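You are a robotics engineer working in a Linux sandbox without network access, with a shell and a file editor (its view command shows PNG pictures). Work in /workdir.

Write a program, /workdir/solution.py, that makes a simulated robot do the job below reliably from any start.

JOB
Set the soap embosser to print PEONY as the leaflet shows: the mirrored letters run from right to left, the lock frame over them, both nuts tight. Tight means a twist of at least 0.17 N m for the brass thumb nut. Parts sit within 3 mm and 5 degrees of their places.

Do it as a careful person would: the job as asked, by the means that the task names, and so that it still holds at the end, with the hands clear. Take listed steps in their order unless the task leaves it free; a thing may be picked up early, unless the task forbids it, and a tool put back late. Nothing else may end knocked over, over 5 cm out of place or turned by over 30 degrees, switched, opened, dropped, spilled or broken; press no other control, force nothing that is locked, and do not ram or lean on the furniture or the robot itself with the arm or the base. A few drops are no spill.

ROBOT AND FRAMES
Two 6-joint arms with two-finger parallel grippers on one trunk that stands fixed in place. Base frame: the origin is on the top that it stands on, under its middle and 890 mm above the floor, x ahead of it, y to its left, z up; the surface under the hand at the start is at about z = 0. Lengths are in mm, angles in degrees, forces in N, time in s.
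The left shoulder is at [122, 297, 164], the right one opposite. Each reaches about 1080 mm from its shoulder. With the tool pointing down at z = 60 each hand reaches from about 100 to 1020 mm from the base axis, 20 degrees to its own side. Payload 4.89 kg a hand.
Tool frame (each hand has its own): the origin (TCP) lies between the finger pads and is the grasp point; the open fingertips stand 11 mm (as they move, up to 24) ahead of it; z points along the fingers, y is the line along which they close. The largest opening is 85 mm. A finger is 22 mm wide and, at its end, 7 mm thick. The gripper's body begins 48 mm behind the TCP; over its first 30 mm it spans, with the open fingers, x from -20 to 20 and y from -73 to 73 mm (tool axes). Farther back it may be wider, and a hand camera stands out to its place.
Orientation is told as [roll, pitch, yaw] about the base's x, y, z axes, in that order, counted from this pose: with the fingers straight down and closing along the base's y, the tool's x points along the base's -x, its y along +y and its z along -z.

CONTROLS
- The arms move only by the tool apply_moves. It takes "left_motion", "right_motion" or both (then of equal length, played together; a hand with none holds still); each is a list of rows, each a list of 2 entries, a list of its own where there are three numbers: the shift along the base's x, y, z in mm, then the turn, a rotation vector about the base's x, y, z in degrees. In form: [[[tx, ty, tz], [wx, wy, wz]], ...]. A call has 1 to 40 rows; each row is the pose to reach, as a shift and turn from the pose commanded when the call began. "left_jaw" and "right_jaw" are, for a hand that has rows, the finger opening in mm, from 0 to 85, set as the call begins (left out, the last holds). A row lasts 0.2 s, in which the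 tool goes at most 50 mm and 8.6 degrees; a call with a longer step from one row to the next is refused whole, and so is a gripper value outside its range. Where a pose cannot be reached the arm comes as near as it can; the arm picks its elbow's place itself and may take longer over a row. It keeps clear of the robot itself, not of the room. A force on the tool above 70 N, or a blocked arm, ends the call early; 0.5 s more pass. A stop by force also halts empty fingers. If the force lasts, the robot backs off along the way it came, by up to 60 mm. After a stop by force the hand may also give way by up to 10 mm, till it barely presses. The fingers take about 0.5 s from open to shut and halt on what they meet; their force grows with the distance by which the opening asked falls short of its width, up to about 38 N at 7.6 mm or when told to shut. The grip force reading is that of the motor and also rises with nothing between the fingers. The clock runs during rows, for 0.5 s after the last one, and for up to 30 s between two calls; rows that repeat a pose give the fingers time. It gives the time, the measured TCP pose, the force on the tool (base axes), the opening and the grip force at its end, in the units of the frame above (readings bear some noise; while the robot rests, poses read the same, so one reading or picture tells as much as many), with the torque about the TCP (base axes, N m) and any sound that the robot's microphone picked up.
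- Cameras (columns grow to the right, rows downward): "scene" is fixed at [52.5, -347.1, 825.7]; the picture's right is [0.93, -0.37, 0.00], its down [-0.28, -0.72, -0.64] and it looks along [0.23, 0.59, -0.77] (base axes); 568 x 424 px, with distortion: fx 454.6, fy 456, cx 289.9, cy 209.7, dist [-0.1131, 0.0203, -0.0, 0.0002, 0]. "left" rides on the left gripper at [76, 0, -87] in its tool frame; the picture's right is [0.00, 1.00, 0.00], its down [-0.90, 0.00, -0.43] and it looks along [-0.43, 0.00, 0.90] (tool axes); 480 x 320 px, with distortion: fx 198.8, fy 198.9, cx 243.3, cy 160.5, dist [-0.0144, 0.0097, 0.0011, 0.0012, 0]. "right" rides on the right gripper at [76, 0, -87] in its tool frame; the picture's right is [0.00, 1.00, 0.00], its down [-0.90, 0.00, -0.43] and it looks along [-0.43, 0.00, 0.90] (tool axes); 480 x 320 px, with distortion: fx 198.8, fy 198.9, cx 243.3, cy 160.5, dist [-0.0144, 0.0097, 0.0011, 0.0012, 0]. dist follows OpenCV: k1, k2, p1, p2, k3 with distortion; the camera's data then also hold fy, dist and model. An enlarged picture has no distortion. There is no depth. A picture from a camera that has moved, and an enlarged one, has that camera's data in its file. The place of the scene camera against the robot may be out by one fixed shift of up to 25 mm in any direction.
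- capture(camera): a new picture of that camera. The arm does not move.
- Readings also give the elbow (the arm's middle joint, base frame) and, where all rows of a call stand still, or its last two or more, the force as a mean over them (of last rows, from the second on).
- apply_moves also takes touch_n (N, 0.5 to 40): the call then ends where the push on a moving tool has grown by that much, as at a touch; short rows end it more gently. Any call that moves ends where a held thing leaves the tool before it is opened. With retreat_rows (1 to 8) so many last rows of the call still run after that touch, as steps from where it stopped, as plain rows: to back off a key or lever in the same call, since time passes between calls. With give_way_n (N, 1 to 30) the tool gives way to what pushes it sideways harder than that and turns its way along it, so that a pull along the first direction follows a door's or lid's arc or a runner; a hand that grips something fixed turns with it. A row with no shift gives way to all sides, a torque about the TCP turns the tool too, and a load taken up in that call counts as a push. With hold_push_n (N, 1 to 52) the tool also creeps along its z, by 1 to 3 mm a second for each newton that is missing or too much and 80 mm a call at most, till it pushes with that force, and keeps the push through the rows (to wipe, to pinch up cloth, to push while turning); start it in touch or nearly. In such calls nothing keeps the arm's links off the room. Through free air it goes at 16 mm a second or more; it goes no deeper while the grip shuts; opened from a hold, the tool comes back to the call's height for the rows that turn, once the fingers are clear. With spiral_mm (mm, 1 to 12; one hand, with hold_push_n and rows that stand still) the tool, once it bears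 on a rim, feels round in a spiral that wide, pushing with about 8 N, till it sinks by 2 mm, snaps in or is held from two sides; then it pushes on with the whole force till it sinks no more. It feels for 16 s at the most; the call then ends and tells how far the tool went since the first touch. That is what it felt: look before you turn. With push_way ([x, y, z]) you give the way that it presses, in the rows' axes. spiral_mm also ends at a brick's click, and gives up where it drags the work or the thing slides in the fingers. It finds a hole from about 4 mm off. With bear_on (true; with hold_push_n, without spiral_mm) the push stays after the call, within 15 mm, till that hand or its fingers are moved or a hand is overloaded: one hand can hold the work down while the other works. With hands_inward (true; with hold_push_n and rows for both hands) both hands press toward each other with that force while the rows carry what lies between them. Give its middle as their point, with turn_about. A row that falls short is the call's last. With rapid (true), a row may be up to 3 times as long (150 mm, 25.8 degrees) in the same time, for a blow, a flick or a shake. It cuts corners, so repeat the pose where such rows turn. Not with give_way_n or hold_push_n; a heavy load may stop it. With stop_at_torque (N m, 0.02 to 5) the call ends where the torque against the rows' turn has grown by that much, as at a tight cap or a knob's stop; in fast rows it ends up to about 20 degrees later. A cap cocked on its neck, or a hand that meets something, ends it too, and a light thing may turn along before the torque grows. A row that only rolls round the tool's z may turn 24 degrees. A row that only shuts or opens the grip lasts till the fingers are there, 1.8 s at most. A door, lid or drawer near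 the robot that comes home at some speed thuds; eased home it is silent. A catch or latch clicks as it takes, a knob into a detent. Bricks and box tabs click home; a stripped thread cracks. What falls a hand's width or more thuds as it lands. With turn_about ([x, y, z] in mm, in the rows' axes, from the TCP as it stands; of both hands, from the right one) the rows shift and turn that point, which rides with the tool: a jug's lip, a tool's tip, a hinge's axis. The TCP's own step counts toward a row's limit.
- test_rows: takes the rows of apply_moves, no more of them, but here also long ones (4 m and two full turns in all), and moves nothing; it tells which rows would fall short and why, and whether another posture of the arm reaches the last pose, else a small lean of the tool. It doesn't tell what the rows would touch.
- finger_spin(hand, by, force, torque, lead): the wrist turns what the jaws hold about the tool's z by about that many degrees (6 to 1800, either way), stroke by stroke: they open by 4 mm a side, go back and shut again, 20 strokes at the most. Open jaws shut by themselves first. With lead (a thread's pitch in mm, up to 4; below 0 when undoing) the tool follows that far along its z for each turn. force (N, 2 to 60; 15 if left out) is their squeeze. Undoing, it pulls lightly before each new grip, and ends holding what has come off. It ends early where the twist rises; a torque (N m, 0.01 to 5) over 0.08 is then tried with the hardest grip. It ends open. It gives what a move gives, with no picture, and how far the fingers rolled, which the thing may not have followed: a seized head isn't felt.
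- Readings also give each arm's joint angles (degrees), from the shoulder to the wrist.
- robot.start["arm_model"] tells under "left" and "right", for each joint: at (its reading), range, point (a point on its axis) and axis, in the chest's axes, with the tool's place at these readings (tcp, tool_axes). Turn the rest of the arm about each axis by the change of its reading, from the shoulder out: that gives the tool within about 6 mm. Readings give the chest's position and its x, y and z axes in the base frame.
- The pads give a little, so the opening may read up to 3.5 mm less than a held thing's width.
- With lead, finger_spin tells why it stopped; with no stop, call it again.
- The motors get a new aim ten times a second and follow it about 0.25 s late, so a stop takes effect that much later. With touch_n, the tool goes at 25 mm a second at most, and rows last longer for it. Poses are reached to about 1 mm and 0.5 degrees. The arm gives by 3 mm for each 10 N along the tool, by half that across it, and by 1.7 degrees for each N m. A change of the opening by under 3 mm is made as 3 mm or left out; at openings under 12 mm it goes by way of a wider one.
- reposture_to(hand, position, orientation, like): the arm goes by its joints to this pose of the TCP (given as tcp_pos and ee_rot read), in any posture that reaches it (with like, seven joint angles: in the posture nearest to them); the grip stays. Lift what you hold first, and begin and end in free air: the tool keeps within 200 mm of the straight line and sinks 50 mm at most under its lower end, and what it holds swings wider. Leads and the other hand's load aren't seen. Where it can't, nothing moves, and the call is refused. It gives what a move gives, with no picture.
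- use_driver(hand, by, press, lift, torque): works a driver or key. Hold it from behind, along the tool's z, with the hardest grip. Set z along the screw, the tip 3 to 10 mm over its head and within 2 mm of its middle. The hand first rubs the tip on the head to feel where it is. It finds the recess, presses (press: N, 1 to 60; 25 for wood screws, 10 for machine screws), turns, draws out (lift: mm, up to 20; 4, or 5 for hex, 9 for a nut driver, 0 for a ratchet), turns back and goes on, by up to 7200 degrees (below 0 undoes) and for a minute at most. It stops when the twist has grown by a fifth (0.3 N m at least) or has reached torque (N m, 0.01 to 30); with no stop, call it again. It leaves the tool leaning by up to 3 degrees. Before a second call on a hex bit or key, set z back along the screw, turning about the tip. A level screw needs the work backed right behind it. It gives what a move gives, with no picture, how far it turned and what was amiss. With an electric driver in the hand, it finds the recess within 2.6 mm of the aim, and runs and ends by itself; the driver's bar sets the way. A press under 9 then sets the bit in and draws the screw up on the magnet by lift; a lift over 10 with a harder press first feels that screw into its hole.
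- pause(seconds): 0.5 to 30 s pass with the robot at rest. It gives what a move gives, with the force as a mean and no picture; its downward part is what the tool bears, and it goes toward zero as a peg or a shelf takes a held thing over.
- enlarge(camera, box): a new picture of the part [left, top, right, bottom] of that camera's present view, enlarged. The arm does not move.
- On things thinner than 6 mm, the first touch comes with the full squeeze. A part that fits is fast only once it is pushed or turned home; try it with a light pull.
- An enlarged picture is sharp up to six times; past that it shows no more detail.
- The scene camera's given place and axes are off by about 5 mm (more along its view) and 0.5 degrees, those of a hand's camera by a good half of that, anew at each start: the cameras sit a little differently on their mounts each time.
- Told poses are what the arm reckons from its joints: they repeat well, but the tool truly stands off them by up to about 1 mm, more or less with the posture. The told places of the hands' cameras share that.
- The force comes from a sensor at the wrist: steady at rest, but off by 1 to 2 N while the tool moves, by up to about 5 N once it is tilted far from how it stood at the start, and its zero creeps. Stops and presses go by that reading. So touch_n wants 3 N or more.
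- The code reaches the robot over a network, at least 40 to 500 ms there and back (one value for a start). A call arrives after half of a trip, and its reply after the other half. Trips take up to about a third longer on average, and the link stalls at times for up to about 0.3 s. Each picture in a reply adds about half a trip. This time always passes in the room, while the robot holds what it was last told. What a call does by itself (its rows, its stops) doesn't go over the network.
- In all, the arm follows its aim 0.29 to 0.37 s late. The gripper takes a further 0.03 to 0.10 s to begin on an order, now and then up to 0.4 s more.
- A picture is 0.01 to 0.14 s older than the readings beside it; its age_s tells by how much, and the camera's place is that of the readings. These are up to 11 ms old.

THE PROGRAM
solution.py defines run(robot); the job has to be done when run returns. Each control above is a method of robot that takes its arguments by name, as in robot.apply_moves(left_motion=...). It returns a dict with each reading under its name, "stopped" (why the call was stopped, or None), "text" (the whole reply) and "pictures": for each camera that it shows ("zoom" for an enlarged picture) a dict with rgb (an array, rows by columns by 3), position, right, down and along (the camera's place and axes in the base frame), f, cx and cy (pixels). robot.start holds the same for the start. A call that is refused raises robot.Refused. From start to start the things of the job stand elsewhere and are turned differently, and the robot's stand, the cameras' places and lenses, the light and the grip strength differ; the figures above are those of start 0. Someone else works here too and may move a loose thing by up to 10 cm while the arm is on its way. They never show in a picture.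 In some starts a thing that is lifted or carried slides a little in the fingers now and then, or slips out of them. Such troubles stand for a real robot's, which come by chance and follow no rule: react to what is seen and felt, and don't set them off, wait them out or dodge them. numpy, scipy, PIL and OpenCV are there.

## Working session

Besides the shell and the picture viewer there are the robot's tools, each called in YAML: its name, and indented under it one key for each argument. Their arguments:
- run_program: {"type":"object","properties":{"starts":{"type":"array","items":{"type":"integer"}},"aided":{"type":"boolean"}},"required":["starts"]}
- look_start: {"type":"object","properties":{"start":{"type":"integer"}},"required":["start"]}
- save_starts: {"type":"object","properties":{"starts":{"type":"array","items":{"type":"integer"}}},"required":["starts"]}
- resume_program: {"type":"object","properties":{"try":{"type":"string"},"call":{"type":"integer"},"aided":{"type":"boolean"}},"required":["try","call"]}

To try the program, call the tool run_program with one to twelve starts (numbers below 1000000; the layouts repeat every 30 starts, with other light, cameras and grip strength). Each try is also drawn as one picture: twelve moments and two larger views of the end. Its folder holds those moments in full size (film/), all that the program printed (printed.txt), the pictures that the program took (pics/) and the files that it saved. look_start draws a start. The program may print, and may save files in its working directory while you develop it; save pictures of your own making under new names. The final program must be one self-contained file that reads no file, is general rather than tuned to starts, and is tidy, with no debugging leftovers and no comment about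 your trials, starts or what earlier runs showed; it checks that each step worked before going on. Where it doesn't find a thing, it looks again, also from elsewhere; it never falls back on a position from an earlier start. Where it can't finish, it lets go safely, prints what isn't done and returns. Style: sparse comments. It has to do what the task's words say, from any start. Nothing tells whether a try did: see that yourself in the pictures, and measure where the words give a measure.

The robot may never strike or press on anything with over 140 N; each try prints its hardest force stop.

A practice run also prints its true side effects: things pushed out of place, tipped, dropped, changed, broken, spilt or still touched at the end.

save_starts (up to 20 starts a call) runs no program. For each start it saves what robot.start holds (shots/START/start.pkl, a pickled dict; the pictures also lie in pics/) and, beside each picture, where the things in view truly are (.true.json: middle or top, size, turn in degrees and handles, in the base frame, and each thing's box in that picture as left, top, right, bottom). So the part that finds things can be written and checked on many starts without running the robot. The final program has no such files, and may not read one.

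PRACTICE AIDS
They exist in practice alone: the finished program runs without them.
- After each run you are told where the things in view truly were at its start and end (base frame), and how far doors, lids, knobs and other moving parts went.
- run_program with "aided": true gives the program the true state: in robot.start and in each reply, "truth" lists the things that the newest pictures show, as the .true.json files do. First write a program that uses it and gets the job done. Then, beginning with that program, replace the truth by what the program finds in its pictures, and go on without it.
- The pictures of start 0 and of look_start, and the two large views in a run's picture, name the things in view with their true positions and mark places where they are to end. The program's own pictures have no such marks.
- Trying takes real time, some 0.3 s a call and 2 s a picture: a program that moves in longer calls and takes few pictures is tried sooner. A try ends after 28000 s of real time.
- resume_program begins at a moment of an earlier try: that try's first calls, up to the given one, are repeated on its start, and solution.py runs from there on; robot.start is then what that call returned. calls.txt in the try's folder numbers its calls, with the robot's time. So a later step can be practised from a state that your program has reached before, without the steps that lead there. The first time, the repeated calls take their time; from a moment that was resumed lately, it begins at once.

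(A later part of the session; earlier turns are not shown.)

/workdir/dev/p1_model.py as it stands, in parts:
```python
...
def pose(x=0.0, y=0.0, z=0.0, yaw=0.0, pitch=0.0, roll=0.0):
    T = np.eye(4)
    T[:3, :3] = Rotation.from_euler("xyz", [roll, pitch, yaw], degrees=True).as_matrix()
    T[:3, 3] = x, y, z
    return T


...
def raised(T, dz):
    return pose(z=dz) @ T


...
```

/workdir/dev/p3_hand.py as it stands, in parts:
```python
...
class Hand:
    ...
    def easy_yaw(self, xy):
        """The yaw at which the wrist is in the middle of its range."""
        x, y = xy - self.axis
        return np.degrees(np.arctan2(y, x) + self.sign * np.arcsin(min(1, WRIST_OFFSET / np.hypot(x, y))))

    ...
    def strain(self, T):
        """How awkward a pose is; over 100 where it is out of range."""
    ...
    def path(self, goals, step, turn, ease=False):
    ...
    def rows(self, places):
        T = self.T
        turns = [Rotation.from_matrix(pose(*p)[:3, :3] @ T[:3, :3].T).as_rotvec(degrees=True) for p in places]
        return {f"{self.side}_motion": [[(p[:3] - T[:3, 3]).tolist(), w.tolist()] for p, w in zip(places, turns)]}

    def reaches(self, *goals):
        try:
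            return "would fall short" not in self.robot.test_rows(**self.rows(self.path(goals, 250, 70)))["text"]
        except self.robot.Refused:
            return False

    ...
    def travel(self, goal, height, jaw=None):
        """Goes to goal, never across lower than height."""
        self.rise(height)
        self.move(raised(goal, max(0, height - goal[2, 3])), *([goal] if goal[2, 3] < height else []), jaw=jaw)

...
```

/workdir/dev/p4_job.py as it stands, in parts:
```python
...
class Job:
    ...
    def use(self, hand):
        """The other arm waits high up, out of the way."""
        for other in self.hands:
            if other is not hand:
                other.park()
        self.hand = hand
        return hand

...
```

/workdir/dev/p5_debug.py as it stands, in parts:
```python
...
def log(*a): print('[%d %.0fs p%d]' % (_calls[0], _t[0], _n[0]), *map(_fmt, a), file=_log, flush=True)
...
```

```bash
cd /workdir; sed -n 1,330p dev/p4_job.py
```

```text
# ---------------------------------------------------------------- parts

LEVEL, LEANING = (3, 3, 0.15, 0.01, 0.01, 3), (3, 3, 5, 8, 8, 3)
CLEAR_Z, CARRY_Z = 100.0, 50.0
TORQUE, LEAST_TORQUE = 0.26, 0.2


class Part:
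    """A loose part: how it looks, how it is gripped, and where it was last seen (T)."""

    T, rests, fallen, crosswise = None, (BOARD_TOP, 0.0, BASE_TOP), (), None
    grip_x, grip_yaws, lean, first_turn = 0.0, (0,), 0, 0
    blocked = ()  # yaws at which the fingers met something beside it

    def grip_pose(self, yaw):
        return pose(self.grip_x, 0, self.tips, yaw, self.lean) @ pose(z=fingertip(self.width))

    def view(self, hand, T, margin):
        return hand.look(T, self.half[0] + margin, self.half[1] + margin, self.top)

    def settle(self, view, guess):
        """The best level fit near guess over the heights at which it may rest: (pose, support)."""
        top, fits = guess[:3, 3] + [0, 0, self.top], []
        for z in self.rests:
            place = guess[:3, 3] + (view.eye - top) * (z - guess[2, 3]) / (view.eye - top)[2]
            fits.append(fit([view], self.model, pose(*place, yaw_of(guess)), LEVEL, (3, 1.5, 0.8, 0.4)))
        return self.checked(view, *best(fits))

    def locate(self, view, guess):
        """As settle, but it may lie some way off the guess, or lean on something."""
        found = self.settle(view, guess)
        if found[1] < 0.8:
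            others = self.spot(view, guess[:3, 3], (self.half[0] + 20,) * 2)
            found = best([found] + [self.settle(view, self.turned_like(T, guess)) for T in others])
        if found[1] < 0.7 and not self.lean:
            starts = [guess] + [found[0] @ pose(z=self.top) @ pose(pitch=a, roll=b) @ pose(z=-self.top)
                                for a, b in ((0, 0), (8, 0), (-8, 0), (0, 12), (0, -12))]
            fits = [fit([view], self.model, T, LEANING, (4, 2.5, 1.5, 0.8, 0.4)) for T in starts]
            T, score = best((T, score * (T[2, 2] > 0.9 and -1 < T[2, 3] < 45)) for T, score in fits)
            found = best([found, self.checked(view, T, score - 0.15)])
        return found

    def checked(self, view, T, score):
        return T, score if score > 0.4 and self.is_at(view, T) else 0.0

    def is_at(self, view, T):
        """A second test, where the edges alone could be those of something else."""
        return True

    def turned_like(self, T, other):
        return min((T @ pose(yaw=turn) for turn in self.turns), key=lambda U: apart(U, other)[1])


class Awkward(Part):
    """Stands in for a part that must be set down anew first.

    R is the part's pose in a level frame in which the fingers close along y and a fallen part's top
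    points to -x. Taken with the hand leaning one way and set down leaning the other, it stands up.
    """

    sure = 0.7

    def __init__(self, outline, R, top, width, grip_x, tips, turns=(0,), lean=-25):
        self.model = lambda eye: moved(R, outline(apply(inv(R), eye)))
        self.R, self.half, self.top, self.turns = R, (14, 14), top, turns
        self.width, self.opening, self.grip_x, self.tips, self.lean = width, width + 10, grip_x, tips, lean

    def spot(self, view, centre, half):
        edges = self.model(np.array([0.0, 0.0, 1e4]))
        edges[:, 2] = edges[:, 2].mean()
        guesses = search(view, edges, centre, half, 1.0, range(0, 360 // len(self.turns), 8), 4)
        fits = [self.settle(view, T @ pose(yaw=turn)) for T in guesses for turn in (0, 180)]
        return [T for T, score in sorted(fits, key=lambda f: -f[1])[:3] if score > 0.4]


class FallenBlock(Awkward):
    """A block on its side or its head: plain cream on top, and with paint at the letter's end only."""

    def is_at(self, view, T):
        face, block = raised(T, self.top), T @ self.R
        letter_end = apply(inv(block), view.eye)[2] > LETTER_TOP / 2
        end = block @ pose(z=(BODY_TOP + LETTER_TOP) / 2 if letter_end else -1)
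        return (norm(view.tint(face, 4, 4) - BLOCK_TINT) < 0.07 and paint_share(view, face, 5.5, 5.5) < 0.03
                and (paint_share(view, end, 5.5, 8) > 0.1) == letter_end)


class FallenNut(Awkward):
    """A nut on its side or its head. The knurl misleads a search by edges, so its colour is used."""

    sure = 0.6

    def spot(self, view, centre, half):
        flat, points, _ = view.flatten(raised(pose(*centre), 10), *half, 1.0)
        blobs = peaks(cv2.GaussianBlur(brass(flat), (0, 0), 7), 21, 2, 0.4)
        return [pose(*points[p][:2], centre[2], yaw) for p in blobs for yaw in range(0, 360 // len(self.turns), 20)]

    def is_at(self, view, T):
        return brass(view.flatten(raised(T, self.top / 2), 6, 6, 1.0)[0]).mean() > 0.4


class Block(Part):
    half, top = (BLOCK_X, FOOT_Y), LETTER_TOP
    width, opening, tips = 19, 27, 10.0
    grip_x, grip_yaws = -3.0, (0, 180)  # off centre, so that the fingers clear the letter set before
    rim, side, droop = BASE_TOP - 1, 270, 0.1
    sure, certain = 0.55, 0.55
    rests = (*Part.rests, POCKET_FLOOR)
    boxes = staticmethod(block_boxes)

    def __init__(self, letter):
        self.letter, self.name, self.model = letter, f"letter {letter}", block_model(letter)
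        self.turns = (0, 180) if letter in SAME_UPSIDE_DOWN else (0,)
        self.seat = pocket(letter)
        self.crosswise = Awkward(self.model, pose(yaw=90), LETTER_TOP, 13.5, 0, 12, (0, 180), lean=0)
        self.fallen = [FallenBlock(block_outline, pose(13, 0, BLOCK_X, 0, -90), 2 * BLOCK_X, 19, -5, 5.5),
                       FallenBlock(block_outline, pose(13, 0, 14.1, 0, -101.5) @ pose(yaw=90), 26, 13.5, -2, 10),
                       FallenBlock(block_outline, pose(0, 0, LETTER_TOP, 0, 180), LETTER_TOP, 26, -3, 16, (0, 180))]

    def spot(self, view, centre, half):
        return [T for _, letter, T in spot_letters(view, centre, half) if letter == self.letter]

    def is_at(self, view, T):
        below = apply(T, [0, 0, BODY_TOP]) - [0, 0, BODY_TOP]
        score, letter, read = read_letter(view, below)
        #D log('   read', letter, score, inv(T) @ read)
        distance, angle = apart(self.turned_like(read, T), pose(*below, yaw_of(T)))
        return score > 0.6 and letter == self.letter and distance < 3 and angle < 15


class Frame(Part):
    name, half, top = "lock frame", (92, 20), FRAME_TOP
    width, opening, tips, turns = 40, 50, 1.0, (0, 180)
    rim, side, droop = POCKET_FLOOR + BODY_TOP, -280, 1.0
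    sure, certain = 0.5, 0.5
    rests = (RAIL_TOP, BOARD_TOP, 0.0, FRAME_SEAT, POCKET_FLOOR + LETTER_TOP)
    model, boxes, seat = staticmethod(frame_model), staticmethod(frame_boxes), pose(z=FRAME_SEAT)

    def spot(self, view, centre, half):
        return search(view, FRAME_EDGES, centre, half, 1.5, range(0, 180, 3))


class Nut(Part):
    half, top = (NUT_RADIUS, NUT_RADIUS), NUT_TOP
    width, opening, tips = 24, 33, 5.0
    turns, grip_yaws, first_turn = range(0, 360, 20), range(0, 360, 45), 140
    rim, side, droop = STUD_TOP, -280, 0.1
    sure, certain = 0.65, 0.85
    rests = (*Part.rests, FRAME_SEAT + FRAME_TOP)
    model, boxes = staticmethod(nut_model), staticmethod(nut_boxes)

    def __init__(self, end):
        self.name, self.height = f"nut at the {WORD[0 if end > 0 else -1]} end", 0.0
        self.seat = pose(x=end * STUD_X, z=FRAME_SEAT + FRAME_TOP)
        self.fallen = [FallenNut(nut_outline, pose(0, 0, NUT_TOP, 0, 180), NUT_TOP, 24, 0, 5, range(0, 360, 30)),
                       FallenNut(nut_outline, pose(9.75, 0, 12.3, 0, -90), 24.5, 24, -1.5, 8)]

    def spot(self, view, centre, half):
        return [T for T in search(view, NUT_EDGES, centre, half, 1.0, [0], 6) if self.settle(view, T)[1] > 0.4]


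# ---------------------------------------------------------------- the job

class Job:
    def __init__(self, robot):
        readings = dict(robot.start)
        self.robot, self.hands = robot, [Hand(robot, side, readings) for side in ("right", "left")]
        self.hand, self.base, self.built = self.hands[0], None, Assembly()
        self.blocks, self.frame, self.nuts = [Block(c) for c in WORD], Frame(), [Nut(1), Nut(-1)]
        self.to_tighten = self.nuts + self.nuts[:1]
        self.lost_at, self.dead_ends = None, []

    def use(self, hand):
        """The other arm waits high up, out of the way."""
        for other in self.hands:
            if other is not hand:
                other.park()
        self.hand = hand
        return hand

    # Looking

    def stations(self, near, shift):
        """Takes a camera to places straight over the work area, the nearest first."""
        for step in (0, -200, 200, -400, 400, -600, 600, -800, 800):
            y = near + shift + step
            if -520 < y < 570:
                hand = self.use(self.hand if self.hand.sign * y > -150 else self.hands[int(y > 0)])
                hand.travel(pose(370, y, 170, 0, 25), CLEAR_Z, jaw=85)
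                yield hand, y

    def find_base(self):
        for shift in (0, 100):
            for hand, y in self.stations(0, shift):
                view = hand.look(pose(300, y), 250, 300)
                for guess in search(view, BASE_EDGES, [300, y, 0], (220, 300), 2.0, range(-180, 0, 3), 2):
                    close = hand.look(guess, 125, 45, STUD_TOP)
                    sigma = (5, 5, 0.15 if hand.calibrated else 6, 0.01, 0.01, 4)
                    T, score = best(fit_base(close, self.built.model, guess @ pose(yaw=turn), sigma)
                                    for turn in ((0, 180) if self.built.letters else (0,)))
                    #D log('base', score, guess, T); show(close, self.built.model, T)
                    if score > 0.5:
                        self.base = pose(*T[:2, 3], 0, yaw_of(T))
                        return
        raise Trouble("the embosser base was not found")

    def calibrate(self, hand):
        """Learns how the hand's camera truly sits from views of the base."""
        self.use(hand)
        views, easy = [], hand.easy_yaw(self.base[:2, 3])
        for z, yaw in ((190, 0), (100, -100), (100, 0), (65, 50), (100, 100)):
            hand.travel(pose(*self.base[:2, 3], z, 0.5 * easy + yaw), CLEAR_Z - 35, jaw=85)
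            views.append(hand.look(self.base, 106, 41, STUD_TOP))
        lens, base, score = calibrate(views, self.built.model, self.base)
        #D log('calibrated', hand.side, lens, base, score); [show(v, self.built.model, base) for v in views]
        if score < 0.55:
            self.base = None
            raise Trouble("the views of the base did not agree")
        hand.grey = hand.grey + np.median([v.tint(raised(base, BASE_TOP), 95, 30) for v in views], axis=0)
        hand.lens, hand.calibrated, self.base = lens, True, base

    def vantage(self, hand, above, more=()):
        """The pose near this one from which the base shows best around the point below it."""
        def merit(T):
            camera = T @ hand.camera
            edges = moved(self.base, self.built.model(apply(inv(self.base), camera[:3, 3])))
            blockers, overhang = finger_boxes(T, hand.gap) + list(more), 0
            if hand.part:
                blockers += hand.part.boxes(T @ hand.held)
                overhang = max(0, T[0, 3] + abs((T @ hand.held)[0, 0]) * hand.part.half[0] - 440)
            q = apply(inv(camera), edges[:, :3])
            seen = ~hidden(camera[:3, 3], edges[:, :3], blockers) & (abs(q[:, :2]) < q[:, 2:] * [1.1, 0.7]).all(1)
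            weight = seen * np.exp(-norm(edges[:, :2] - above[:2, 3], axis=1) / 80)
            least = np.linalg.eigvalsh(edges[:, 6:8].T @ (weight[:, None] * edges[:, 6:8]))[0]
            return np.sqrt(max(least, 0)) - hand.strain(T) - overhang / 5 - apart(T, above)[0] / 50
        turn = pose(yaw=yaw_of(above))
        return max((pose(*apply(turn, [x, y, 0])) @ above for x in (0, 30, 60) for y in (-45, 0, 45)), key=merit)

    def sight_base(self, hand, more=()):
        """Measures the base from where the hand is."""
        view = hand.look(self.base, 104, 39, STUD_TOP)
        view.blockers += list(more) + (hand.part.boxes(hand.T @ hand.held) if hand.part else [])
        T, score = fit_base(view, self.built.model, self.base, LEVEL)
        #D log('sight_base', T, score); show(view, self.built.model, T)
        if score < 0.45:
            self.base = None
            raise Trouble("the base is not where it was")
        self.base = pose(*T[:2, 3], 0, yaw_of(T))
        return T

    def identify(self, hand, part, guess):
        """The part as it shows in a close view: itself, its stand-in if it has fallen over, or None."""
        view, found = part.view(hand, guess, 22), [(0, None)]
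        for kind in (part, *part.fallen):
            kind.T, score = kind.locate(view, guess)
            #D log('identify', part.name, (part, *part.fallen).index(kind), kind.T, score)
            tried = any(other is kind and apart(kind.T, T)[0] < 15 for other, T in self.dead_ends)
            if not tried and not self.taken(kind.T):
                found.append((score - kind.sure, kind))
            if kind is part and score > part.certain:
                break
        kind = max(found, key=lambda f: f[0])[1]
        #D show(view, (kind or part).model, (kind or part).T)
        return kind

    def find(self, part):
        """Looks where the part was lost or is likely to be, then ever farther off and more thoroughly."""
        wide, lost = part.half[0], self.lost_at is not None
        near = self.lost_at if lost else self.base[:2, 3] + [0, part.side]
        for shift, thorough in ((0, lost), (100, True), (50, True)):
            for hand, y in self.stations(near[1], shift):
                guesses, others = [], []
                for x in (305, 170, 430) if thorough else (305,):
                    centre = [x, y, part.rests[0]]
                    view = hand.look(pose(*centre), 90 + wide, 125 + wide)
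                    guesses += part.spot(view, centre, (100 + wide, 140 + wide))
                    if thorough and part.fallen:
                        others += spot_things(view, centre, (85, 130))
                for guess in guesses + sorted(others, key=lambda T: norm(T[:2, 3] - near))[:12]:
                    found = self.identify(hand, part, guess)
                    if found:
                        return found
        self.dead_ends = []
        raise Trouble("it was not found")

    def taken(self, T):
        """Whether a part at T is one that is fitted already: a set letter, or a nut on a stud."""
        seats = [nut.seat for nut in self.nuts] + [pocket(c) for c in self.built.letters]
        return any(norm((self.base @ seat - T)[:2, 3]) < 6 for seat in seats)

    def clear_spots(self, hand):
        """Poses on empty ground with room along their x for a leaning hand, the emptiest first."""
        centre, spots = [280, np.clip(hand.place[1], -300, 350), 15], []
        busy, points = clutter(hand.look(pose(*centre), 130, 250), centre, (130, 260), 2.0)
        near_base = (abs(apply(inv(self.base), points)[..., :2]) < [145, 80]).all(2)
        outside = (abs(points[..., :2] - centre[:2]) > [90, 150]).any(2)
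        for yaw, anchor in ((90, 15), (-90, 65)):
            cost = cv2.blur(busy, (51, 81), anchor=(25, anchor)) + 3 * cv2.blur(busy, (23, 23)) + near_base + outside
            spots += [(cost[p], pose(*points[p][:2], BOARD_TOP, yaw)) for p in peaks(-cost, 21, 3, -1)]
        #D log('spots', *[a for s in sorted(spots, key=lambda s: s[0]) for a in s])
        return sorted(spots, key=lambda s: s[0])

    # Taking and setting down

    def choose_grip(self, part, goals):
        """The hand, grip and goal that take the part most easily to one of the goals (cost, pose), or None."""
        options = []
        for hand, turn, yaw, (cost, goal) in product(self.hands, part.turns, part.grip_yaws, goals):
            grip = part.grip_pose(yaw)
            take, put = part.T @ pose(yaw=turn) @ grip, goal @ grip
            cost += hand.strain(take) + hand.strain(put) + 1.5 * (hand is not self.hand) + 0.3 * (grip[0, 0] < 0)
            room = WRIST_RANGE + wrap(yaw_of(put) - hand.easy_yaw(put[:2, 3]))
            if cost < 100 and room > part.first_turn and all(abs(wrap(yaw_of(take) - a, 180)) > 35 for a in part.blocked):
                options.append((cost, hand, turn, grip, goal, take, put))
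        for cost, hand, turn, grip, goal, take, put in sorted(options, key=lambda o: o[0])[:12]:
            if self.use(hand).reaches(raised(take, 50), take, raised(take, 50), raised(put, 40), put):
                #D log('grip', hand.side, cost, take, put)
                part.T = part.T @ pose(yaw=turn)
                return hand, grip, goal
        return None

    def pick(self, part, hand, grip):
        above, yaw = part.top - part.tips + 14, yaw_of(grip)
        for height in (CLEAR_Z, 0, 0):
            over = apply(part.T, [part.grip_x, 0, part.tips + above])
            hand.travel(pose(*over + [0, 0, fingertip(part.width)], yaw_of(part.T) + yaw), height, jaw=part.opening)
            view = part.view(hand, part.T, 9)
            T, score = part.locate(view, part.T)
            #D log('hover', T, score); show(view, part.model, T)
            if score < part.sure - 0.05:
```

```bash
cd /workdir; sed -n 331,640p dev/p4_job.py; cat dev/p5_debug.py; cat build.py
```

```text
                raise Trouble("it is not where it was")
            off, part.T = apart(T, part.T)[0], T
            if off < 3:
                break
        take = part.T @ grip
        hand.move(raised(take, above - 6), raised(take, above - 8))
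        if hand.feel(raised(take, 5), 3) or hand.feel(take, 1.5):
            if hand.place[2] > take[2, 3] + 3.5:
                part.blocked += (yaw_of(take),)
                raise Trouble("the fingers met something on the way down")
            hand.move(raised(hand.T, 1))
        #D log('at grasp', inv(take) @ hand.T)
        hand.grip(0)
        if abs(hand.gap - part.width) > 2.5:
            hand.grip(part.opening)
            raise Trouble("the fingers did not close on it")
        hand.part, hand.held, part.blocked = part, inv(grip), ()
        hand.held[[0, 2], 3] = (inv(hand.T) @ part.T)[[0, 2], 3]
        #D log('held', hand.gap, hand.held)
        hand.lift(max(CARRY_Z, part.T[2, 3] + 20))

    def swing(self, hand, goal):
        """A long part is turned near the robot, clear of what stands at the back."""
        stops = []
        if hand.part.half[0] > 50 and apart(hand.T, goal)[1] > 10:
            stops = [pose(x=min(0, 290 - T[0, 3])) @ T for T in (hand.T, goal)]
        hand.move(*stops, goal)

    def release(self, hand):
        part, hand.part = hand.part, None
        hand.grip(part.opening)

    def set_down(self, hand, goal):
        """Sets the held part on whatever is at goal, and takes the hand up."""
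        hand.lift(CARRY_Z)
        put = goal @ inv(hand.held)
        over = pose(*put[:2, 3], max(hand.place[2], put[2, 3] + 30), yaw_of(put))
        self.swing(hand, over)
        hand.move(raised(put, 30), raised(put, 12))
        hand.feel(raised(put, -22), 1.5, force=4)
        #D log('set down', hand.T @ hand.held, hand.gap)
        self.release(hand)
        hand.move(raised(hand.T, 45), raised(over, 20))

    def shift(self, part):
        """Takes a part to empty ground, turning it up on the way if it has fallen over."""
        righting = pose(z=14, pitch=85) @ pose(z=-part.top / 2) if part.lean else np.eye(4)
        self.dead_ends.append((part, part.T))
        choice = self.choose_grip(part, [(20 * cost, T @ righting) for cost, T in self.clear_spots(self.hand)])
        if not choice:
            part.blocked = ()
            raise Trouble("it is out of reach")
        hand, grip, goal = choice
        self.pick(part, hand, grip)
        self.dead_ends.pop()
        self.set_down(hand, goal)
        self.lost_at = goal[:2, 3]

    def fetch(self, part):
        """Picks the part up with a grip that can take it to its seat."""
        for _ in range(4):
            found = self.find(part)
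            if found is part:
                choice = self.choose_grip(part, [(0, self.base @ part.seat)])
                if choice:
                    self.pick(part, *choice[:2])
                    return self.hand
                if part.blocked and part.crosswise:
                    found, part.blocked = part.crosswise, ()
                    found.T = part.T @ inv(found.R)
            self.shift(found)
        raise Trouble("it could not be brought into a good position")

    # Fitting

    def check_hold(self, hand):
        """Measures how the part sits in the fingers; it may have slid."""
        part, expected = hand.part, hand.T @ hand.held
        view = part.view(hand, expected, 7)
        T, score = fit([view], part.model, expected, (1, 1, 0.05, part.droop, part.droop, 0.7), (1.5, 0.8, 0.4, 0.3))
        slid, other = best(fit([view], part.model, raised(expected, -dz), (1.5, 1, 3, 1, 1, 1), (2, 1, 0.5, 0.3))
                           for dz in (0, 3, 6, 9))
        #D log('check_hold', hand.gap, inv(hand.T) @ T, score, 'slid', inv(hand.T) @ slid, other)
        if score < 0.8 * other or apart(T, expected)[0] > 1.8 or (expected - slid)[2, 3] > 1.3:
            #D log('SLID')
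            T, score = slid, other
        if score < 0.4:
            T, score = best(fit([view], part.model, raised(expected, -dz), LEANING, (5, 3, 1.5, 0.8, 0.4))
                            for dz in (0, 4, 8))
            score -= 0.1
            #D log('LOOSE', inv(hand.T) @ T, score)
        #D show(view, part.model, T)
        if score < 0.4:
            raise Trouble("it has shifted in the fingers")
        hand.held = inv(hand.T) @ T

    def carry(self, hand):
        """Takes the part near its seat, to where the base shows well, and measures both."""
        seat = self.base @ hand.part.seat
        self.swing(hand, self.vantage(hand, raised(seat, CARRY_Z - seat[2, 3]) @ inv(hand.held)))
        self.check_hold(hand)
        return self.sight_base(hand) @ hand.part.seat

    def height(self, hand, seat):
        return (hand.T @ hand.held - seat)[2, 3]

    def lower(self, hand, seat):
        """Brings the held part over its seat and down until it touches."""
        part = hand.part
        rim = part.rim - part.seat[2, 3]
        hand.lift(CARRY_Z - 3)
        above = raised(seat, CARRY_Z - seat[2, 3]) @ inv(hand.held)
        hand.move(above)
        hand.square_up(above, 0.25 if part.half[0] > 50 else 0.8)
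        gain = 1.0
        for height in (7, 5.8, 4.6, 3.4, 2.2):
            miss = (seat - hand.T @ hand.held)[:3, 3]
            if height < 7 and norm(miss[:2]) < 0.35:
                break
            if hand.feel(pose(*miss * [gain, gain, 1] + [0, 0, rim + height]) @ hand.T, 2):
                return
            gain = 0.5
        hand.feel(raised(hand.T, -self.height(hand, seat) - 2), 1)
        #D log('lowered', inv(seat) @ hand.T @ hand.held, hand.reading('force'))

    def seated(self, hand, seat):
        return self.height(hand, seat) < 3

    def caught(self, hand, seat):
        """Gives a nut its first turn and tries it with a light pull."""
        if self.height(hand, seat) > STUD_TOP - seat[2, 3] + 4:
            return False
        start = hand.T
        turns = [seat @ pose(yaw=a) @ inv(seat) @ start for a in np.linspace(0, -hand.part.first_turn, 21)]
        hand.play([hand.place_of(T) for T in turns[1:]], hold_push_n=4)
        #D log('turned', inv(seat) @ hand.T @ hand.held, hand.reading('force'), hand.readings['stopped'])
        holds = hand.feel(raised(hand.T, 5), 1, force=3)
        #D log('pulled', holds, inv(seat) @ hand.T @ hand.held, hand.reading('force'))
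        if not holds:
            hand.move(raised(start, 5))
            hand.feel(raised(start, -3), 1)
        return holds

    def insert(self, hand, is_home):
        for _ in range(3):
            seat = self.carry(hand)
            self.lower(hand, seat)
            if is_home(hand, seat):
                return
            touch = hand.place[2]
            hand.play([hand.place] * 3, hold_push_n=8, spiral_mm=2.5)
            #D log('spiral', inv(seat) @ hand.T @ hand.held, hand.reading('force'), hand.readings['stopped'])
            if is_home(hand, seat) or touch - hand.place[2] > hand.part.rim - seat[2, 3] - 1.7:
                return
            hand.lift(CARRY_Z)
        raise Trouble("it did not go in")

    def gauge(self, hand, part, sigma, heights=(0,)):
        """Where a part that has been let go sits against its seat, and the support for that."""
        new = part.boxes(self.base @ part.seat)
        hand.rise(CLEAR_Z - 20)
        view = part.view(hand, self.base @ part.seat, 12)
        hand.move(self.vantage(hand, hand.T, new))
        seat = self.sight_base(hand, new) @ part.seat
        view.blockers += [box(self.base, [-100, -35, 0], [100, 35, BASE_TOP])]
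        view.blockers += [] if part in self.nuts else self.built.boxes(self.base)
        T, score = best(fit([view], part.model, raised(seat, z), sigma) for z in heights)
        #D log('gauge', part.name, inv(seat) @ T, score); show(view, part.model, T)
        return inv(seat) @ T, score

    def place(self, part):
        hand = self.fetch(part)
        self.insert(hand, self.seated)
        self.release(hand)
        off, score = self.gauge(hand, part, (1, 1, 0.3, 0.3, 0.3, 2))
        if score < part.sure or norm(off[:3, 3]) > 2:
            raise Trouble("it does not sit in its place")
        if part is self.frame:
            self.built.frame = part.seat @ pose(*off[:2, 3], 0, yaw_of(off))
        else:
            self.built.letters.append(part.letter)

    def start_nut(self, nut):
        hand = self.fetch(nut)
        self.insert(hand, self.caught)
        self.release(hand)
        nut.height = 5.0
        self.built.nuts.append(nut)

    def gauge_nut(self, hand, nut):
        """Measures how high the nut stands on its stud; returns its pose."""
        off, score = self.gauge(hand, nut, (0.5, 0.5, 3, 0.3, 0.3, 0.01), (0, 3, 6))
        if score < 0.3:
            self.built.nuts.remove(nut)
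        if score < nut.sure - 0.1:
            raise Trouble("it does not show clearly on its stud")
        nut.height = off[2, 3]
        return self.base @ nut.seat @ pose(*off[:3, 3])

    def run_down(self, hand):
        """Turns the nut between the fingers until it stops; returns the twist that was reached."""
        twist, force = 0.0, 20
        for _ in range(5):
            why = hand.call("finger_spin", hand=hand.side, by=1800, force=force, torque=TORQUE, lead=THREAD)["stopped"]
            #D log('spin', hand.T, hand.readings['fingers rolled'], why)
            if not why:
                continue
            told = re.search(r"([\d.]+) N m", why)
            twist = TORQUE if "torque asked" in why else float(told[1]) if told else 0.0
            if twist >= TORQUE or force > 20:
                break
            force = 40
        return twist

    def tighten(self, nut):
        """A nut that fails goes to the back of the queue, so that the other one gets its turn."""
        self.to_tighten.append(self.to_tighten.pop(0))
        seat = self.base @ nut.seat
        grips = [(hand, pose(*seat[:3, 3], yaw) @ nut.grip_pose(0)) for hand in self.hands for yaw in range(0, 360, 30)]
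        hand, grip = min(grips, key=lambda g: g[0].strain(g[1]) + 1.5 * (g[0] is not self.hand))
        self.use(hand).travel(raised(grip, 30), CLEAR_Z - 20, jaw=nut.opening)
        grip = pose(*self.gauge_nut(hand, nut)[:3, 3], yaw_of(grip)) @ nut.grip_pose(0)
        hand.move(raised(grip, 25), raised(grip, 13))
        if hand.feel(grip, 2):
            raise Trouble("the fingers met something on the way down")
        twist = self.run_down(hand)
        self.gauge_nut(hand, nut)
        if twist < LEAST_TORQUE:
            raise Trouble("it did not come tight")
        if nut.height > 3:
            raise Trouble("it is stiff, but not down on the frame")
        self.to_tighten.pop()

    # The whole

    def steps_left(self):
        built = self.built
        steps = [(f"calibrating the {h.side} camera", self.calibrate, h) for h in self.hands if not h.calibrated]
        steps += [(f"setting the {b.name}", self.place, b) for b in self.blocks if b.letter not in built.letters]
        steps += [("laying the lock frame", self.place, self.frame)] * (built.frame is None)
        steps += [(f"starting the {n.name}", self.start_nut, n) for n in self.nuts if n not in built.nuts]
        return steps + [(f"tightening the {n.name}", self.tighten, n) for n in self.to_tighten]

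    def clear(self):
        """Puts a part that is still held back where it was taken, and raises the hand."""
        if self.hand.part:
            self.set_down(self.hand, self.hand.part.T)
        self.hand.rise(CLEAR_Z - 20)

    def work(self):
        failures = Counter()
        while self.steps_left() and max(failures.values(), default=0) < 7:
            name, step, subject = self.steps_left()[0]
            try:
                self.clear()
                if self.base is None:
                    self.find_base()
                step(subject)
                self.lost_at = None
                #D state(self)
            except (Trouble, self.robot.Refused) as trouble:
                print(f"While {name}: {trouble}")
                #D show(self.hand.look(pose(*self.hand.place[:2]), 120, 120), frame_model, pose(z=-1000))
                failures[name] += 1
                self.lost_at = self.hand.place[:2]

    def finish(self):
        for last_step in (self.clear, self.hand.park):
            try:
                last_step()
            except (Trouble, self.robot.Refused) as trouble:
                print(f"While clearing the hands: {trouble}")
        left = dict.fromkeys(name for name, _, _ in self.steps_left())
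        print("Not done: " + "; ".join(left) if left else f"The embosser is set to {WORD} and both nuts are tight.")


def run(robot):
    job = Job(robot)
    try:
        job.work()
    finally:
        job.finish()


# ---- development only
import pickle, time, traceback
np.set_printoptions(precision=2, suppress=True, linewidth=200)
_log = open('log.txt', 'w'); _n = [0]; _calls = [0]; _t = [0]; _truth = {}
def _fmt(a):
    if isinstance(a, np.ndarray) and a.shape == (4, 4):
        e = Rotation.from_matrix(a[:3, :3]).as_euler('xyz', degrees=True)
        return '<%.2f %.2f %.2f | %.2f %.2f %.2f>' % (*a[:3, 3], *e[::-1])
    if isinstance(a, (float, np.floating)): return '%.2f' % a
    return str(a)
def log(*a): print('[%d %.0fs p%d]' % (_calls[0], _t[0], _n[0]), *map(_fmt, a), file=_log, flush=True)
def show(v, model, T):
    local = model(apply(inv(T), v.eye)); P = apply(T, local[:, :3])
    v.rec['marks'] = (v.project(P), v.sees(P)); v.rec['fit'] = T; v.rec['blockers'] = v.blockers
    pickle.dump(v.rec, open('%03d.pkl' % v.rec['n'], 'wb'))
def state(j): log('STATE', dict(grey=[h.grey.round(3).tolist() for h in j.hands], lens=[h.lens.round(3).tolist() for h in j.hands], axis=[h.axis.round(1).tolist() for h in j.hands], parked=[h.parked for h in j.hands], hand=j.hands.index(j.hand), base=[*j.base[:2, 3].round(2).tolist(), 0, round(float(yaw_of(j.base)), 2)]))
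def resumed(robot, S, letters=WORD, framed=False, nuts=0):
    class R:
        def __getattr__(s, k): return getattr(robot, k)
    r = R(); r.start = dict(robot.start)
    pics = {}
    for side in ('right', 'left'):
        rep = robot.capture(camera=side); pics[side] = rep['pictures'][side]; r.start.update(rep)
    r.start.update(robot.pause(seconds=0.5))
    r.start['pictures'] = pics; r.start['chest position'] = [0, 0, 0]
    r.start['arm_model'] = {side: {'point': [[*a, 0]]} for side, a in zip(('right', 'left'), S['axis'])}
    j = Job(r)
    for h, l, p in zip(j.hands, S['lens'], S['parked']): h.lens, h.parked, h.calibrated = np.array(l), p, True
    for h, g in zip(j.hands, S.get('grey', [[-0.04, 0.04]] * 2)): h.grey = np.array(g)
    j.hand = j.hands[S['hand']]; j.base = pose(*S['base']); j.built.letters = list(letters); j.built.frame = pose(z=FRAME_SEAT) if framed else None; j.built.nuts = j.nuts[:nuts]
    return j
_look = Hand.look
def _look2(self, *a, **k):
    v = _look(self, *a, **k); _n[0] += 1
    v.rec = dict(self.readings['pictures']['zoom'], n=_n[0], hand=self.side, T=self.T, gap=self.gap, lens=self.lens, grey=self.grey, blockers=v.blockers,
                 held=self.held if self.part else None, truth=self.readings.get('truth'), asked=a)
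    pickle.dump(v.rec, open('%03d.pkl' % _n[0], 'wb'))
    if self.part and v.rec['truth']:
        for t in v.rec['truth']:
            if ('block' in t['name'] or 'nut' in t['name'] or t['name'] == 'lock frame') and norm(np.array(t['centre']) - self.place[:3]) < 42:
                log('   truth in hand', t['name'], apply(inv(self.T), t['centre']).round(1), 'yaw', round(wrap(t['yaw'] - self.place[3], 180)), 'tilt', t.get('tilt'))
    return v
Hand.look = _look2
_call = Hand.call
def _call2(self, control, **k):
    r = _call(self, control, **k); _calls[0] += 1; _t[0] = r.get('t', _t[0])
    if r.get('stopped') and 'as much as was asked' not in r['stopped'] and 'it sank' not in r['stopped']: log('STOPPED', control, r['stopped'], self.T, self.gap)
    for line_ in r['text'].split('\n'):
        if 'sound' in line_.lower() or 'heard' in line_.lower(): log('SOUND', line_)
    return r
Hand.call = _call2
_trouble = Trouble.__init__
def _trouble2(self, *a):
    _trouble(self, *a); log('TROUBLE', *a)
Trouble.__init__ = _trouble2
_run = run
def run(robot):
    try: _run(robot)
    except Exception:
        log(traceback.format_exc()); print(traceback.format_exc()[-600:])
    log('end, cpu', time.process_time())
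import re,sys
final='final' in sys.argv
src=''.join(open(f'/workdir/dev/{p}.py').read().rstrip('\n')+'\n\n' for p in ('p1_model','p2_vision','p3_hand','p4_job')).rstrip('\n')+'\n'
if final: src=re.sub(r'^ *#D .*\n','',src,flags=re.M)
else:
    src=re.sub(r'^( *)#D ',r'\1',src,flags=re.M)+open('/workdir/dev/p5_debug.py').read()
    for f in sys.argv[1:]: src+='\n'+open(f).read()
compile(src,'solution.py','exec')
open('/workdir/solution.py','w').write(src); print(len(src.split('\n')),'lines')
```

```bash
cd /workdir; cat dev/lg.sh dev/holds.py dev/off.py; cat /tmp/a.py; ls runs | tail -30
```

```text
#!/bin/bash
# usage: lg.sh run from-pattern nlines [exclude]
grep -vE "spots|at grasp|held |   read|sight_base|truth in hand|lowered|STATE${4:+|$4}" /workdir/runs/$1*/log.txt | grep -A$3 -m1 -E "$2" | sed -E 's/identify letter /id /; s/identify nut at the . end/id nut/; s/(\.[0-9])[0-9]([ >])/\1\2/g; s/ -?0\.0 -?0\.0>/>/g; s/^\[([0-9]+) [0-9]+s /[\1 /' | grep -vE "id .* 0\.[0-4][0-9]? ?(vetoed)?$" | cut -c1-140
exec(open('/workdir/dev/off.py').read())
import re,os
def holds():
    out=[]
    for run in sorted(glob.glob('/workdir/runs/0*_start*')):
        if not os.path.exists(run+'/log.txt'): continue
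        r=os.path.basename(run)
        for m in re.finditer(r'p(\d+)\] check_hold',open(run+'/log.txt').read()):
            try: v=load(r,int(m[1]))
            except Exception: continue
            p=v.p
            if p.get('held') is None: continue
            tr=[t for t in p['truth'] or [] if ('block' in t['name'] or 'nut' in t['name'] or t['name']=='lock frame') and norm(np.array(t['centre'])-(p['T']@p['held'])[:3,3]-[0,0,8])<16]
            out.append((r,int(m[1]),v,tr[0] if tr else None))
    return out
import pickle,glob,time,sys
for p in ('p1_model','p2_vision','p3_hand','p4_job'): exec(open(f'/workdir/dev/{p}.py').read())
np.set_printoptions(precision=2,suppress=True,linewidth=200)
sys.path.insert(0,'/workdir'); from mont import mont
def load(run,n,lens=None):
    p=pickle.load(open(glob.glob(f'/workdir/runs/{run}*')[0]+f'/{n:03d}.pkl','rb'))
    v=View(p,p['lens'] if lens is None else lens,p['blockers'],p.get('grey',np.array([-0.04,0.05]))); v.p=p; return v
def fm(a):
    e = Rotation.from_matrix(a[:3, :3]).as_euler('xyz', degrees=True)
    return '<%.2f %.2f %.2f | %.2f %.2f %.2f>' % (*a[:3, 3], *e[::-1])
def draw(v,model,T,sc=2):
    im=cv2.resize(v.rgb.astype(np.uint8)[:,:,::-1],None,fx=sc,fy=sc,interpolation=cv2.INTER_CUBIC)
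    local=model(apply(inv(T),v.eye)); P=apply(T,local[:,:3]); s=v.sees(P)
    for (u,w),ok in zip(v.project(P),s): cv2.circle(im,(int(round(sc*(u+.5)-.5)),int(round(sc*(w+.5)-.5))),1 if sc>1.5 else 0,(0,255,0) if ok else (0,0,255),-1)
    return im
exec(open('/workdir/dev/holds.py').read())
H=[h for h in holds() if h[0]>='025']; R=[]
def which(r,n):
    L=open(f'/workdir/runs/{r}/log.txt').read(); i=L.index(f'p{n}] check_hold')
    m=re.findall(r'(?:identify|find|found) (letter (\w)|lock frame|nut)',L[:i])
    return m[-1] if m else None
for r,n,v,t in H:
    p=v.p; w=which(r,n)
    if p['gap']>35: part=Frame()
    elif p['gap']>22: part=Nut(1)
    elif w and w[1]: part=Block(w[1])
    else: continue
    E_=p['T']@p['held']
    A,sa=fit([v],part.model,E_,(1,0.5,0.05,part.droop,part.droop,0.7),(1.5,0.8,0.4,0.3))
    fs=[fit([v],part.model,raised(E_,-dz),(0.1,0.4,1.5,part.droop,part.droop,0.5),(1.5,0.8,0.4,0.3)) for dz in (0,2,4,6,8)]
    B,sb=best(fs)
    d=lambda T: apply(inv(p['T']),T[:3,3])-p['held'][:3,3]
    tr=None if t is None else apply(inv(p['T']),t['centre'])-apply(p['held'],[0,0,part.top/2])
    R.append((r,n,part.name,d(A),sa,d(B),sb,tr,[round(s,2) for _,s in fs]))
pickle.dump(R,open('/tmp/R.pkl','wb'))
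for k in ('letter','lock','nut'):
    g=[x for x in R if x[2].startswith(k)]; good=[x for x in g if x[4]>0.8 and abs(x[5][2])<1.5]
    print(k,len(g),len(good),'A mean',np.mean([x[3] for x in good],0),'std',np.std([x[3] for x in good],0),'max',np.abs([x[3] for x in good]).max(0),'B support pct',np.percentile([x[6] for x in g],[0,10,50]))
for x in R:
    if x[6]<0.7 or abs(x[5][2])>1.3 or abs(x[3][0])>1.0: print(x[0][:3],x[0][9:],x[1],x[2][-6:],x[3][:2].round(1),'%.2f |'%x[4],x[5][1:].round(1),'%.2f'%x[6],'' if x[7] is None else x[7].round(1))
017_start3
018_start3
019_start3
020_start3
021_start3
022_start3
023_start3
024_start3
025_start0
025_start1
025_start2
025_start4
026_start1
027_start0
027_start2
027_start3
028_start3
029_start1
030_start10
030_start5
030_start6
030_start7
030_start8
030_start9
031_start11
031_start12
031_start13
031_start14
031_start15
031_start16
```

```bash
cd /workdir; cat runs/031_start13/printed.txt | head -30; grep -n "DROP\|TROUBLE" runs/031_start13/log.txt | head -40; cat dev/x_drop.py
```

```text
While setting the letter P: dropped on purpose
While laying the lock frame: dropped on purpose
While starting the nut at the P end: dropped on purpose
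While starting the nut at the Y end: it is out of reach
While starting the nut at the Y end: it was not found
While starting the nut at the Y end: it is out of reach
While starting the nut at the Y end: it was not found
While starting the nut at the Y end: it is out of reach
While starting the nut at the Y end: it was not found
While starting the nut at the Y end: it is out of reach
Not done: starting the nut at the Y end; tightening the nut at the P end; tightening the nut at the Y end
13:[38 88s p15] DROP letter P 4 <-99.36 -21.62 49.91 | 12.65 0.00 -0.02>
15:[40 90s p16] TROUBLE dropped on purpose
210:[233 552s p95] DROP lock frame 4 <244.10 144.80 49.52 | 24.05 0.40 0.10>
213:[235 553s p96] TROUBLE dropped on purpose
232:[277 620s p109] DROP nut at the P end 3 <127.34 63.59 49.81 | -9.92 -0.07 -0.07>
234:[279 621s p110] TROUBLE dropped on purpose
250:[312 672s p121] TROUBLE it is out of reach
924:[631 1099s p418] TROUBLE it was not found
1092:[710 1236s p491] TROUBLE it is out of reach
1760:[1027 1672s p786] TROUBLE it was not found
1908:[1100 1802s p853] TROUBLE it is out of reach
2519:[1392 2196s p1124] TROUBLE it was not found
2678:[1472 2308s p1198] TROUBLE it is out of reach
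_carry=Job.carry; _dropped=set()
def _carry2(self, hand):
    part=hand.part
    rng=np.random.default_rng(int(abs(self.base[0,3])//3)+7*len(_dropped))
    if part.name not in _dropped:
        _dropped.add(part.name)
        if rng.random()<(1 if isinstance(part,(Frame,Nut)) else 0.5):
            seat=self.base@part.seat; goal=raised(seat,CARRY_Z-seat[2,3])@inv(hand.held)
            stops=[pose(x=min(0, 290 - T[0, 3])) @ T for T in (hand.T, goal)] if part.half[0]>50 else []
            places=hand.path([*stops,goal],42,7.5,True); k=min(int(rng.integers(0,12)),len(places)//2)
            if k: hand.play(places[:k])
            log('DROP',part.name,k,inv(self.base)@hand.T@hand.held); at=hand.place[:2]
            hand.part=None; hand.play(places[k:k+3],jaw=part.opening); v=hand.look(pose(*hand.place[:2]),120,120)
            for t in v.rec['truth'] or []:
                if norm(np.array(t['centre'][:2])-at)<70 and part.name[:8].lower().replace('nut at t','nut') in t['name']: log('   TRUTH',t['name'],t['centre'],t.get('tilt'),t.get('foot_top_z'))
            raise Trouble('dropped on purpose')
    return _carry(self,hand)
Job.carry=_carry2
```

```bash
cd /workdir; sed -n 226,252p runs/031_start13/log.txt | cut -c1-260; grep -m1 STATE runs/031_start13/log.txt; grep STATE runs/031_start13/log.txt | tail -1
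```

```text
[265 600s p106] STATE {'grey': [[0.11, -0.015], [-0.034, 0.04]], 'lens': [[-2.035, 0.42, -1.627, -0.208, -0.268, -0.019, 0.55, 0.112, 0.152], [1.653, 1.527, -1.926, -0.081, -0.254, -0.115, -0.201, -0.291, 0.012]], 'axis': [[59.9, -419.9], [59.9, 420.1]], 'park
[269 607s p108] identify nut at the P end 0 <307.20 -281.65 7.99 | 0.00 -0.00 -0.00> 0.96
[269 607s p108] grip right 0.30 <307.20 -281.65 37.02 | -5.00 -0.00 -0.00> <245.59 -133.26 58.03 | 15.02 0.00 0.00>
[271 611s p109] hover <306.84 -281.77 8.01 | -140.00 -0.00 0.00> 0.93
[274 615s p109] at grasp <-0.18 -0.75 -0.34 | -0.30 -0.10 0.10>
[275 617s p109] held 24.30 <0.12 -0.00 -28.69 | -135.00 0.00 0.00>
[277 620s p109] DROP nut at the P end 3 <127.34 63.59 49.81 | -9.92 -0.07 -0.07>
[279 621s p110]    TRUTH brass thumb nut [271.0, -203.0, 8.0] 0 [0.0, 15.0]
[279 621s p110] TROUBLE dropped on purpose
[286 624s p115] identify nut at the P end 0 <272.33 -202.47 -0.02 | -0.01 -0.00 0.00> 0.96
[286 624s p115] grip right 0.30 <272.33 -202.47 29.01 | 14.99 -0.00 0.00> <245.59 -133.26 58.03 | 15.02 0.00 0.00>
[288 637s p116] hover <272.05 -202.16 0.05 | -119.08 0.00 0.00> 0.96
[291 642s p116] at grasp <-0.00 0.17 0.42 | 0.08 0.20 -0.20>
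[292 644s p116] held 25.00 <0.01 -0.00 -29.45 | -135.00 0.00 0.00>
[295 646s p117]    truth in hand brass thumb nut [ -0.4   0.  -22.1] yaw -30 tilt 0
[295 646s p117] check_hold 25.00 <0.17 -0.14 -29.45 | -135.00 0.02 0.02> 0.92 slid <-0.25 -0.16 -28.86 | -135.00 0.04 0.04> 0.92
[296 646s p118]    truth in hand brass thumb nut [ -1.3   0.3 -22.1] yaw -30 tilt 0
[296 646s p118] sight_base <285.17 -65.43 0.14 | -119.93 -0.00 0.00> 0.93
[303 656s p118] lowered <0.10 -0.67 5.82 | -0.07 -0.05 0.23> [-1.5, 0.1, -0.7]
[304 661s p118] turned <2.25 -1.49 5.22 | -139.88 0.16 1.01> [-12.1, -3.9, 3.3] None
[305 662s p118] pulled True <2.21 -0.85 5.22 | -140.08 0.16 0.87> [-1.2, -0.4, 0.1]
[306 664s p118] STATE {'grey': [[0.11, -0.015], [-0.034, 0.04]], 'lens': [[-2.035, 0.42, -1.627, -0.208, -0.268, -0.019, 0.55, 0.112, 0.152], [1.653, 1.527, -1.926, -0.081, -0.254, -0.115, -0.201, -0.291, 0.012]], 'axis': [[59.9, -419.9], [59.9, 420.1]], 'park
[311 672s p120] identify nut at the Y end 0 <264.40 -354.26 7.98 | 0.00 -0.00 0.00> 0.96
[312 672s p121] spots 0.06 <284.00 -312.00 8.00 | 90.00 0.00 0.00> 0.06 <282.00 -408.00 8.00 | 90.00 0.00 0.00> 0.06 <282.00 -308.00 8.00 | -90.00 0.00 0.00> 0.07 <328.00 -212.00 8.00 | -90.00 0.00 0.00> 0.07 <332.00 -370.00 8.00 | 90.00 0.00 0.00> 0.07 <334.0
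[312 672s p121] TROUBLE it is out of reach
[318 679s p126] identify nut at the Y end 0 <264.43 -354.27 7.98 | -0.00 -0.00 0.00> 0.96
[319 679s p127] identify nut at the Y end 0 <264.42 -354.26 7.98 | -0.00 -0.00 0.00> 0.96
[14 29s p7] STATE {'grey': [[0.11, -0.015], [0.0, 0.0]], 'lens': [[-2.035, 0.42, -1.627, -0.208, -0.268, -0.019, 0.55, 0.112, 0.152], [0.0, 0.0, 0.0, 0.0, 0.0, 0.0, 0.0, 0.0, 0.0]], 'axis': [[59.9, -419.9], [59.9, 420.1]], 'parked': [False, True], 'hand': 0, 'base': [284.91, -66.18, 0, -119.94]}
[306 664s p118] STATE {'grey': [[0.11, -0.015], [-0.034, 0.04]], 'lens': [[-2.035, 0.42, -1.627, -0.208, -0.268, -0.019, 0.55, 0.112, 0.152], [1.653, 1.527, -1.926, -0.081, -0.254, -0.115, -0.201, -0.291, 0.012]], 'axis': [[59.9, -419.9], [59.9, 420.1]], 'parked': [False, True], 'hand': 0, 'base': [285.17, -65.43, 0, -119.93]}
```

```bash
cd /workdir; ls runs/031_start13 | grep -v pkl; grep -n "test_rows" runs/031_start13/calls.txt | sed -n 8,30p | cut -c1-400
```

```text
calls.txt
film
film.png
log.txt
pics
printed.txt
solution.py
233:233 537.3 s test_rows
252:252 564.9 s test_rows
279:279 608.2 s test_rows
297:297 635.0 s test_rows
323:323 673.1 s test_rows
324:324 673.3 s test_rows
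325:325 673.4 s test_rows
326:326 673.6 s test_rows
327:327 673.8 s test_rows
328:328 674.0 s test_rows
329:329 674.1 s test_rows
330:330 674.3 s test_rows
331:331 674.5 s test_rows
332:332 674.6 s test_rows
333:333 674.8 s test_rows
334:334 675.0 s test_rows
336:336 675.6 s test_rows
337:337 675.8 s test_rows
338:338 676.0 s test_rows
339:339 676.2 s test_rows
340:340 676.3 s test_rows
341:341 676.5 s test_rows
342:342 676.7 s test_rows
```

```bash
cd /workdir; cat lay.py | head -40; ls shots | wc -l
```

```text
import json,pickle,sys,numpy as np
def truth(s):
    T={}
    for c in ['scene','right','left']:
        for t in json.load(open(f'shots/{s}/pics/000_{c}.true.json'))['things']:
            T[(t['name'],tuple(t['centre']))]=t
    return list(T.values())
if __name__=='__main__':
  for s in range(30):
    d=pickle.load(open(f'shots/{s}/start.pkl','rb'))
    T=truth(s)
    print('==',s,'L',d['left_tcp_pos'],d['left_ee_rot'],'R',d['right_tcp_pos'],d['right_ee_rot'],'cam',d['pictures']['scene']['position'],d['pictures']['scene']['rgb'].shape,d['pictures']['left']['rgb'].shape,d['pictures']['left']['f'],d['chest position'])
    print('   ',' | '.join(f"{t['name'].replace('letter ','').replace(' block','')} {t['centre'][0]:.0f},{t['centre'][1]:.0f},{t['centre'][2]:.0f} y{t.get('yaw',999):.0f}" for t in sorted(T,key=lambda t:t['name'])))
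30
```

```bash
cd /workdir; cat > dev/x_reach.py <<'EOF'
def run(robot):
    j=Job(robot); h=j.use(j.hands[0])
    h.travel(pose(370,-345,170,0,25),100,jaw=85)
    put=pose(324,2,58,0)
    seen=set()
    for yaw in range(-180,180,30):
        take=pose(264.4,-354.3,37,yaw)
        for goals in ([raised(take,50),take],[raised(take,50),take,raised(take,50),raised(put,40)@pose(yaw=yaw+20),put@pose(yaw=yaw+20)]):
            try: t=robot.test_rows(**h.rows(h.path(goals,250,70)))['text']
            except robot.Refused as e: t='REF '+str(e)
            log(yaw,len(goals),round(h.strain(take),2),t[:420].replace('\n',' '))
    for d in (170,190,210,230,250,270):
        for a in (-20,0,20,45,70):
            xy=h.axis+d*np.array([np.cos(np.radians(a)),np.sin(np.radians(a))]); e=h.easy_yaw(xy); s=''
            for tw in range(-150,151,30):
                take=pose(*xy,37,e+tw); s+='#' if h.reaches(raised(take,50),take) else '.'
            log(d,a,xy,round(e),s)
EOF
python build.py dev/x_reach.py
```

```text
1401 lines
```

run_program:
  starts: [13]

```text
start 13: the program ran to its end; ended at 69 s after 356 calls; force stops 0; side effects: none; picture: runs/032_start13/film.png
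truly, at the start (base frame, mm): embosser base middle [284.0, -66.0, 18.0], turned 60.0 degrees; letter p block middle [349.0, 122.0, 21.0], turned -98.0 degrees; letter e block middle [314.0, 229.0, 21.0], turned -155.0 degrees; letter o block middle [270.0, 130.0, 21.0], turned -98.0 degrees; letter n block middle [363.0, 266.0, 21.0], turned -93.0 degrees; letter y block middle [312.0, 174.0, 21.0], turned 142.0 degrees; lock frame middle [359.0, -357.0, 19.0], turned -95.0 degrees; brass thumb nut middle [306.0, -282.0, 16.0], turned 162.0 degrees; brass thumb nut middle [264.0, -355.0, 16.0], turned 42.0 degrees; soap loaf middle [608.0, -354.0, 49.0], turned 14.0 degrees; soap embosser leaflet middle [562.0, 61.0, 133.0], turned -87.0 degrees; soap loaf middle [579.0, -261.0, 49.0], turned 14.0 degrees; scrap tub middle [650.0, -590.0, 40.0], turned -87.0 degrees; letter t block middle [359.0, 218.0, 21.0], turned -100.0 degrees; letter board middle [316.0, 198.0, 4.0], turned -96.0 degrees; letter l block middle [274.0, 178.0, 21.0], turned -94.0 degrees
truly, at the end (base frame, mm): embosser base middle [284.0, -66.0, 18.0], turned 60.0 degrees; letter p block middle [349.0, 122.0, 21.0], turned -98.0 degrees; letter e block middle [314.0, 229.0, 21.0], turned -155.0 degrees; letter o block middle [270.0, 130.0, 21.0], turned -98.0 degrees; letter n block middle [363.0, 266.0, 21.0], turned -93.0 degrees; letter y block middle [312.0, 174.0, 21.0], turned 142.0 degrees; lock frame middle [359.0, -357.0, 19.0], turned -95.0 degrees; brass thumb nut middle [306.0, -282.0, 16.0], turned 162.0 degrees; brass thumb nut middle [264.0, -355.0, 16.0], turned 42.0 degrees; lock frame board middle [319.0, -353.0, 8.0], turned -95.0 degrees; soap loaf middle [579.0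, -261.0, 49.0], turned 14.0 degrees; soap loaf middle [608.0, -354.0, 49.0], turned 14.0 degrees; drying tray middle [330.0, -650.0, 11.0], turned -90.0 degrees; scrap tub middle [650.0, -590.0, 40.0], turned -87.0 degrees
truly, parts that move: soap box flap turns from 0 (shut) to 135 (open) degrees: 135 at the start, 135 to 135 on the way, 135 at the end
```

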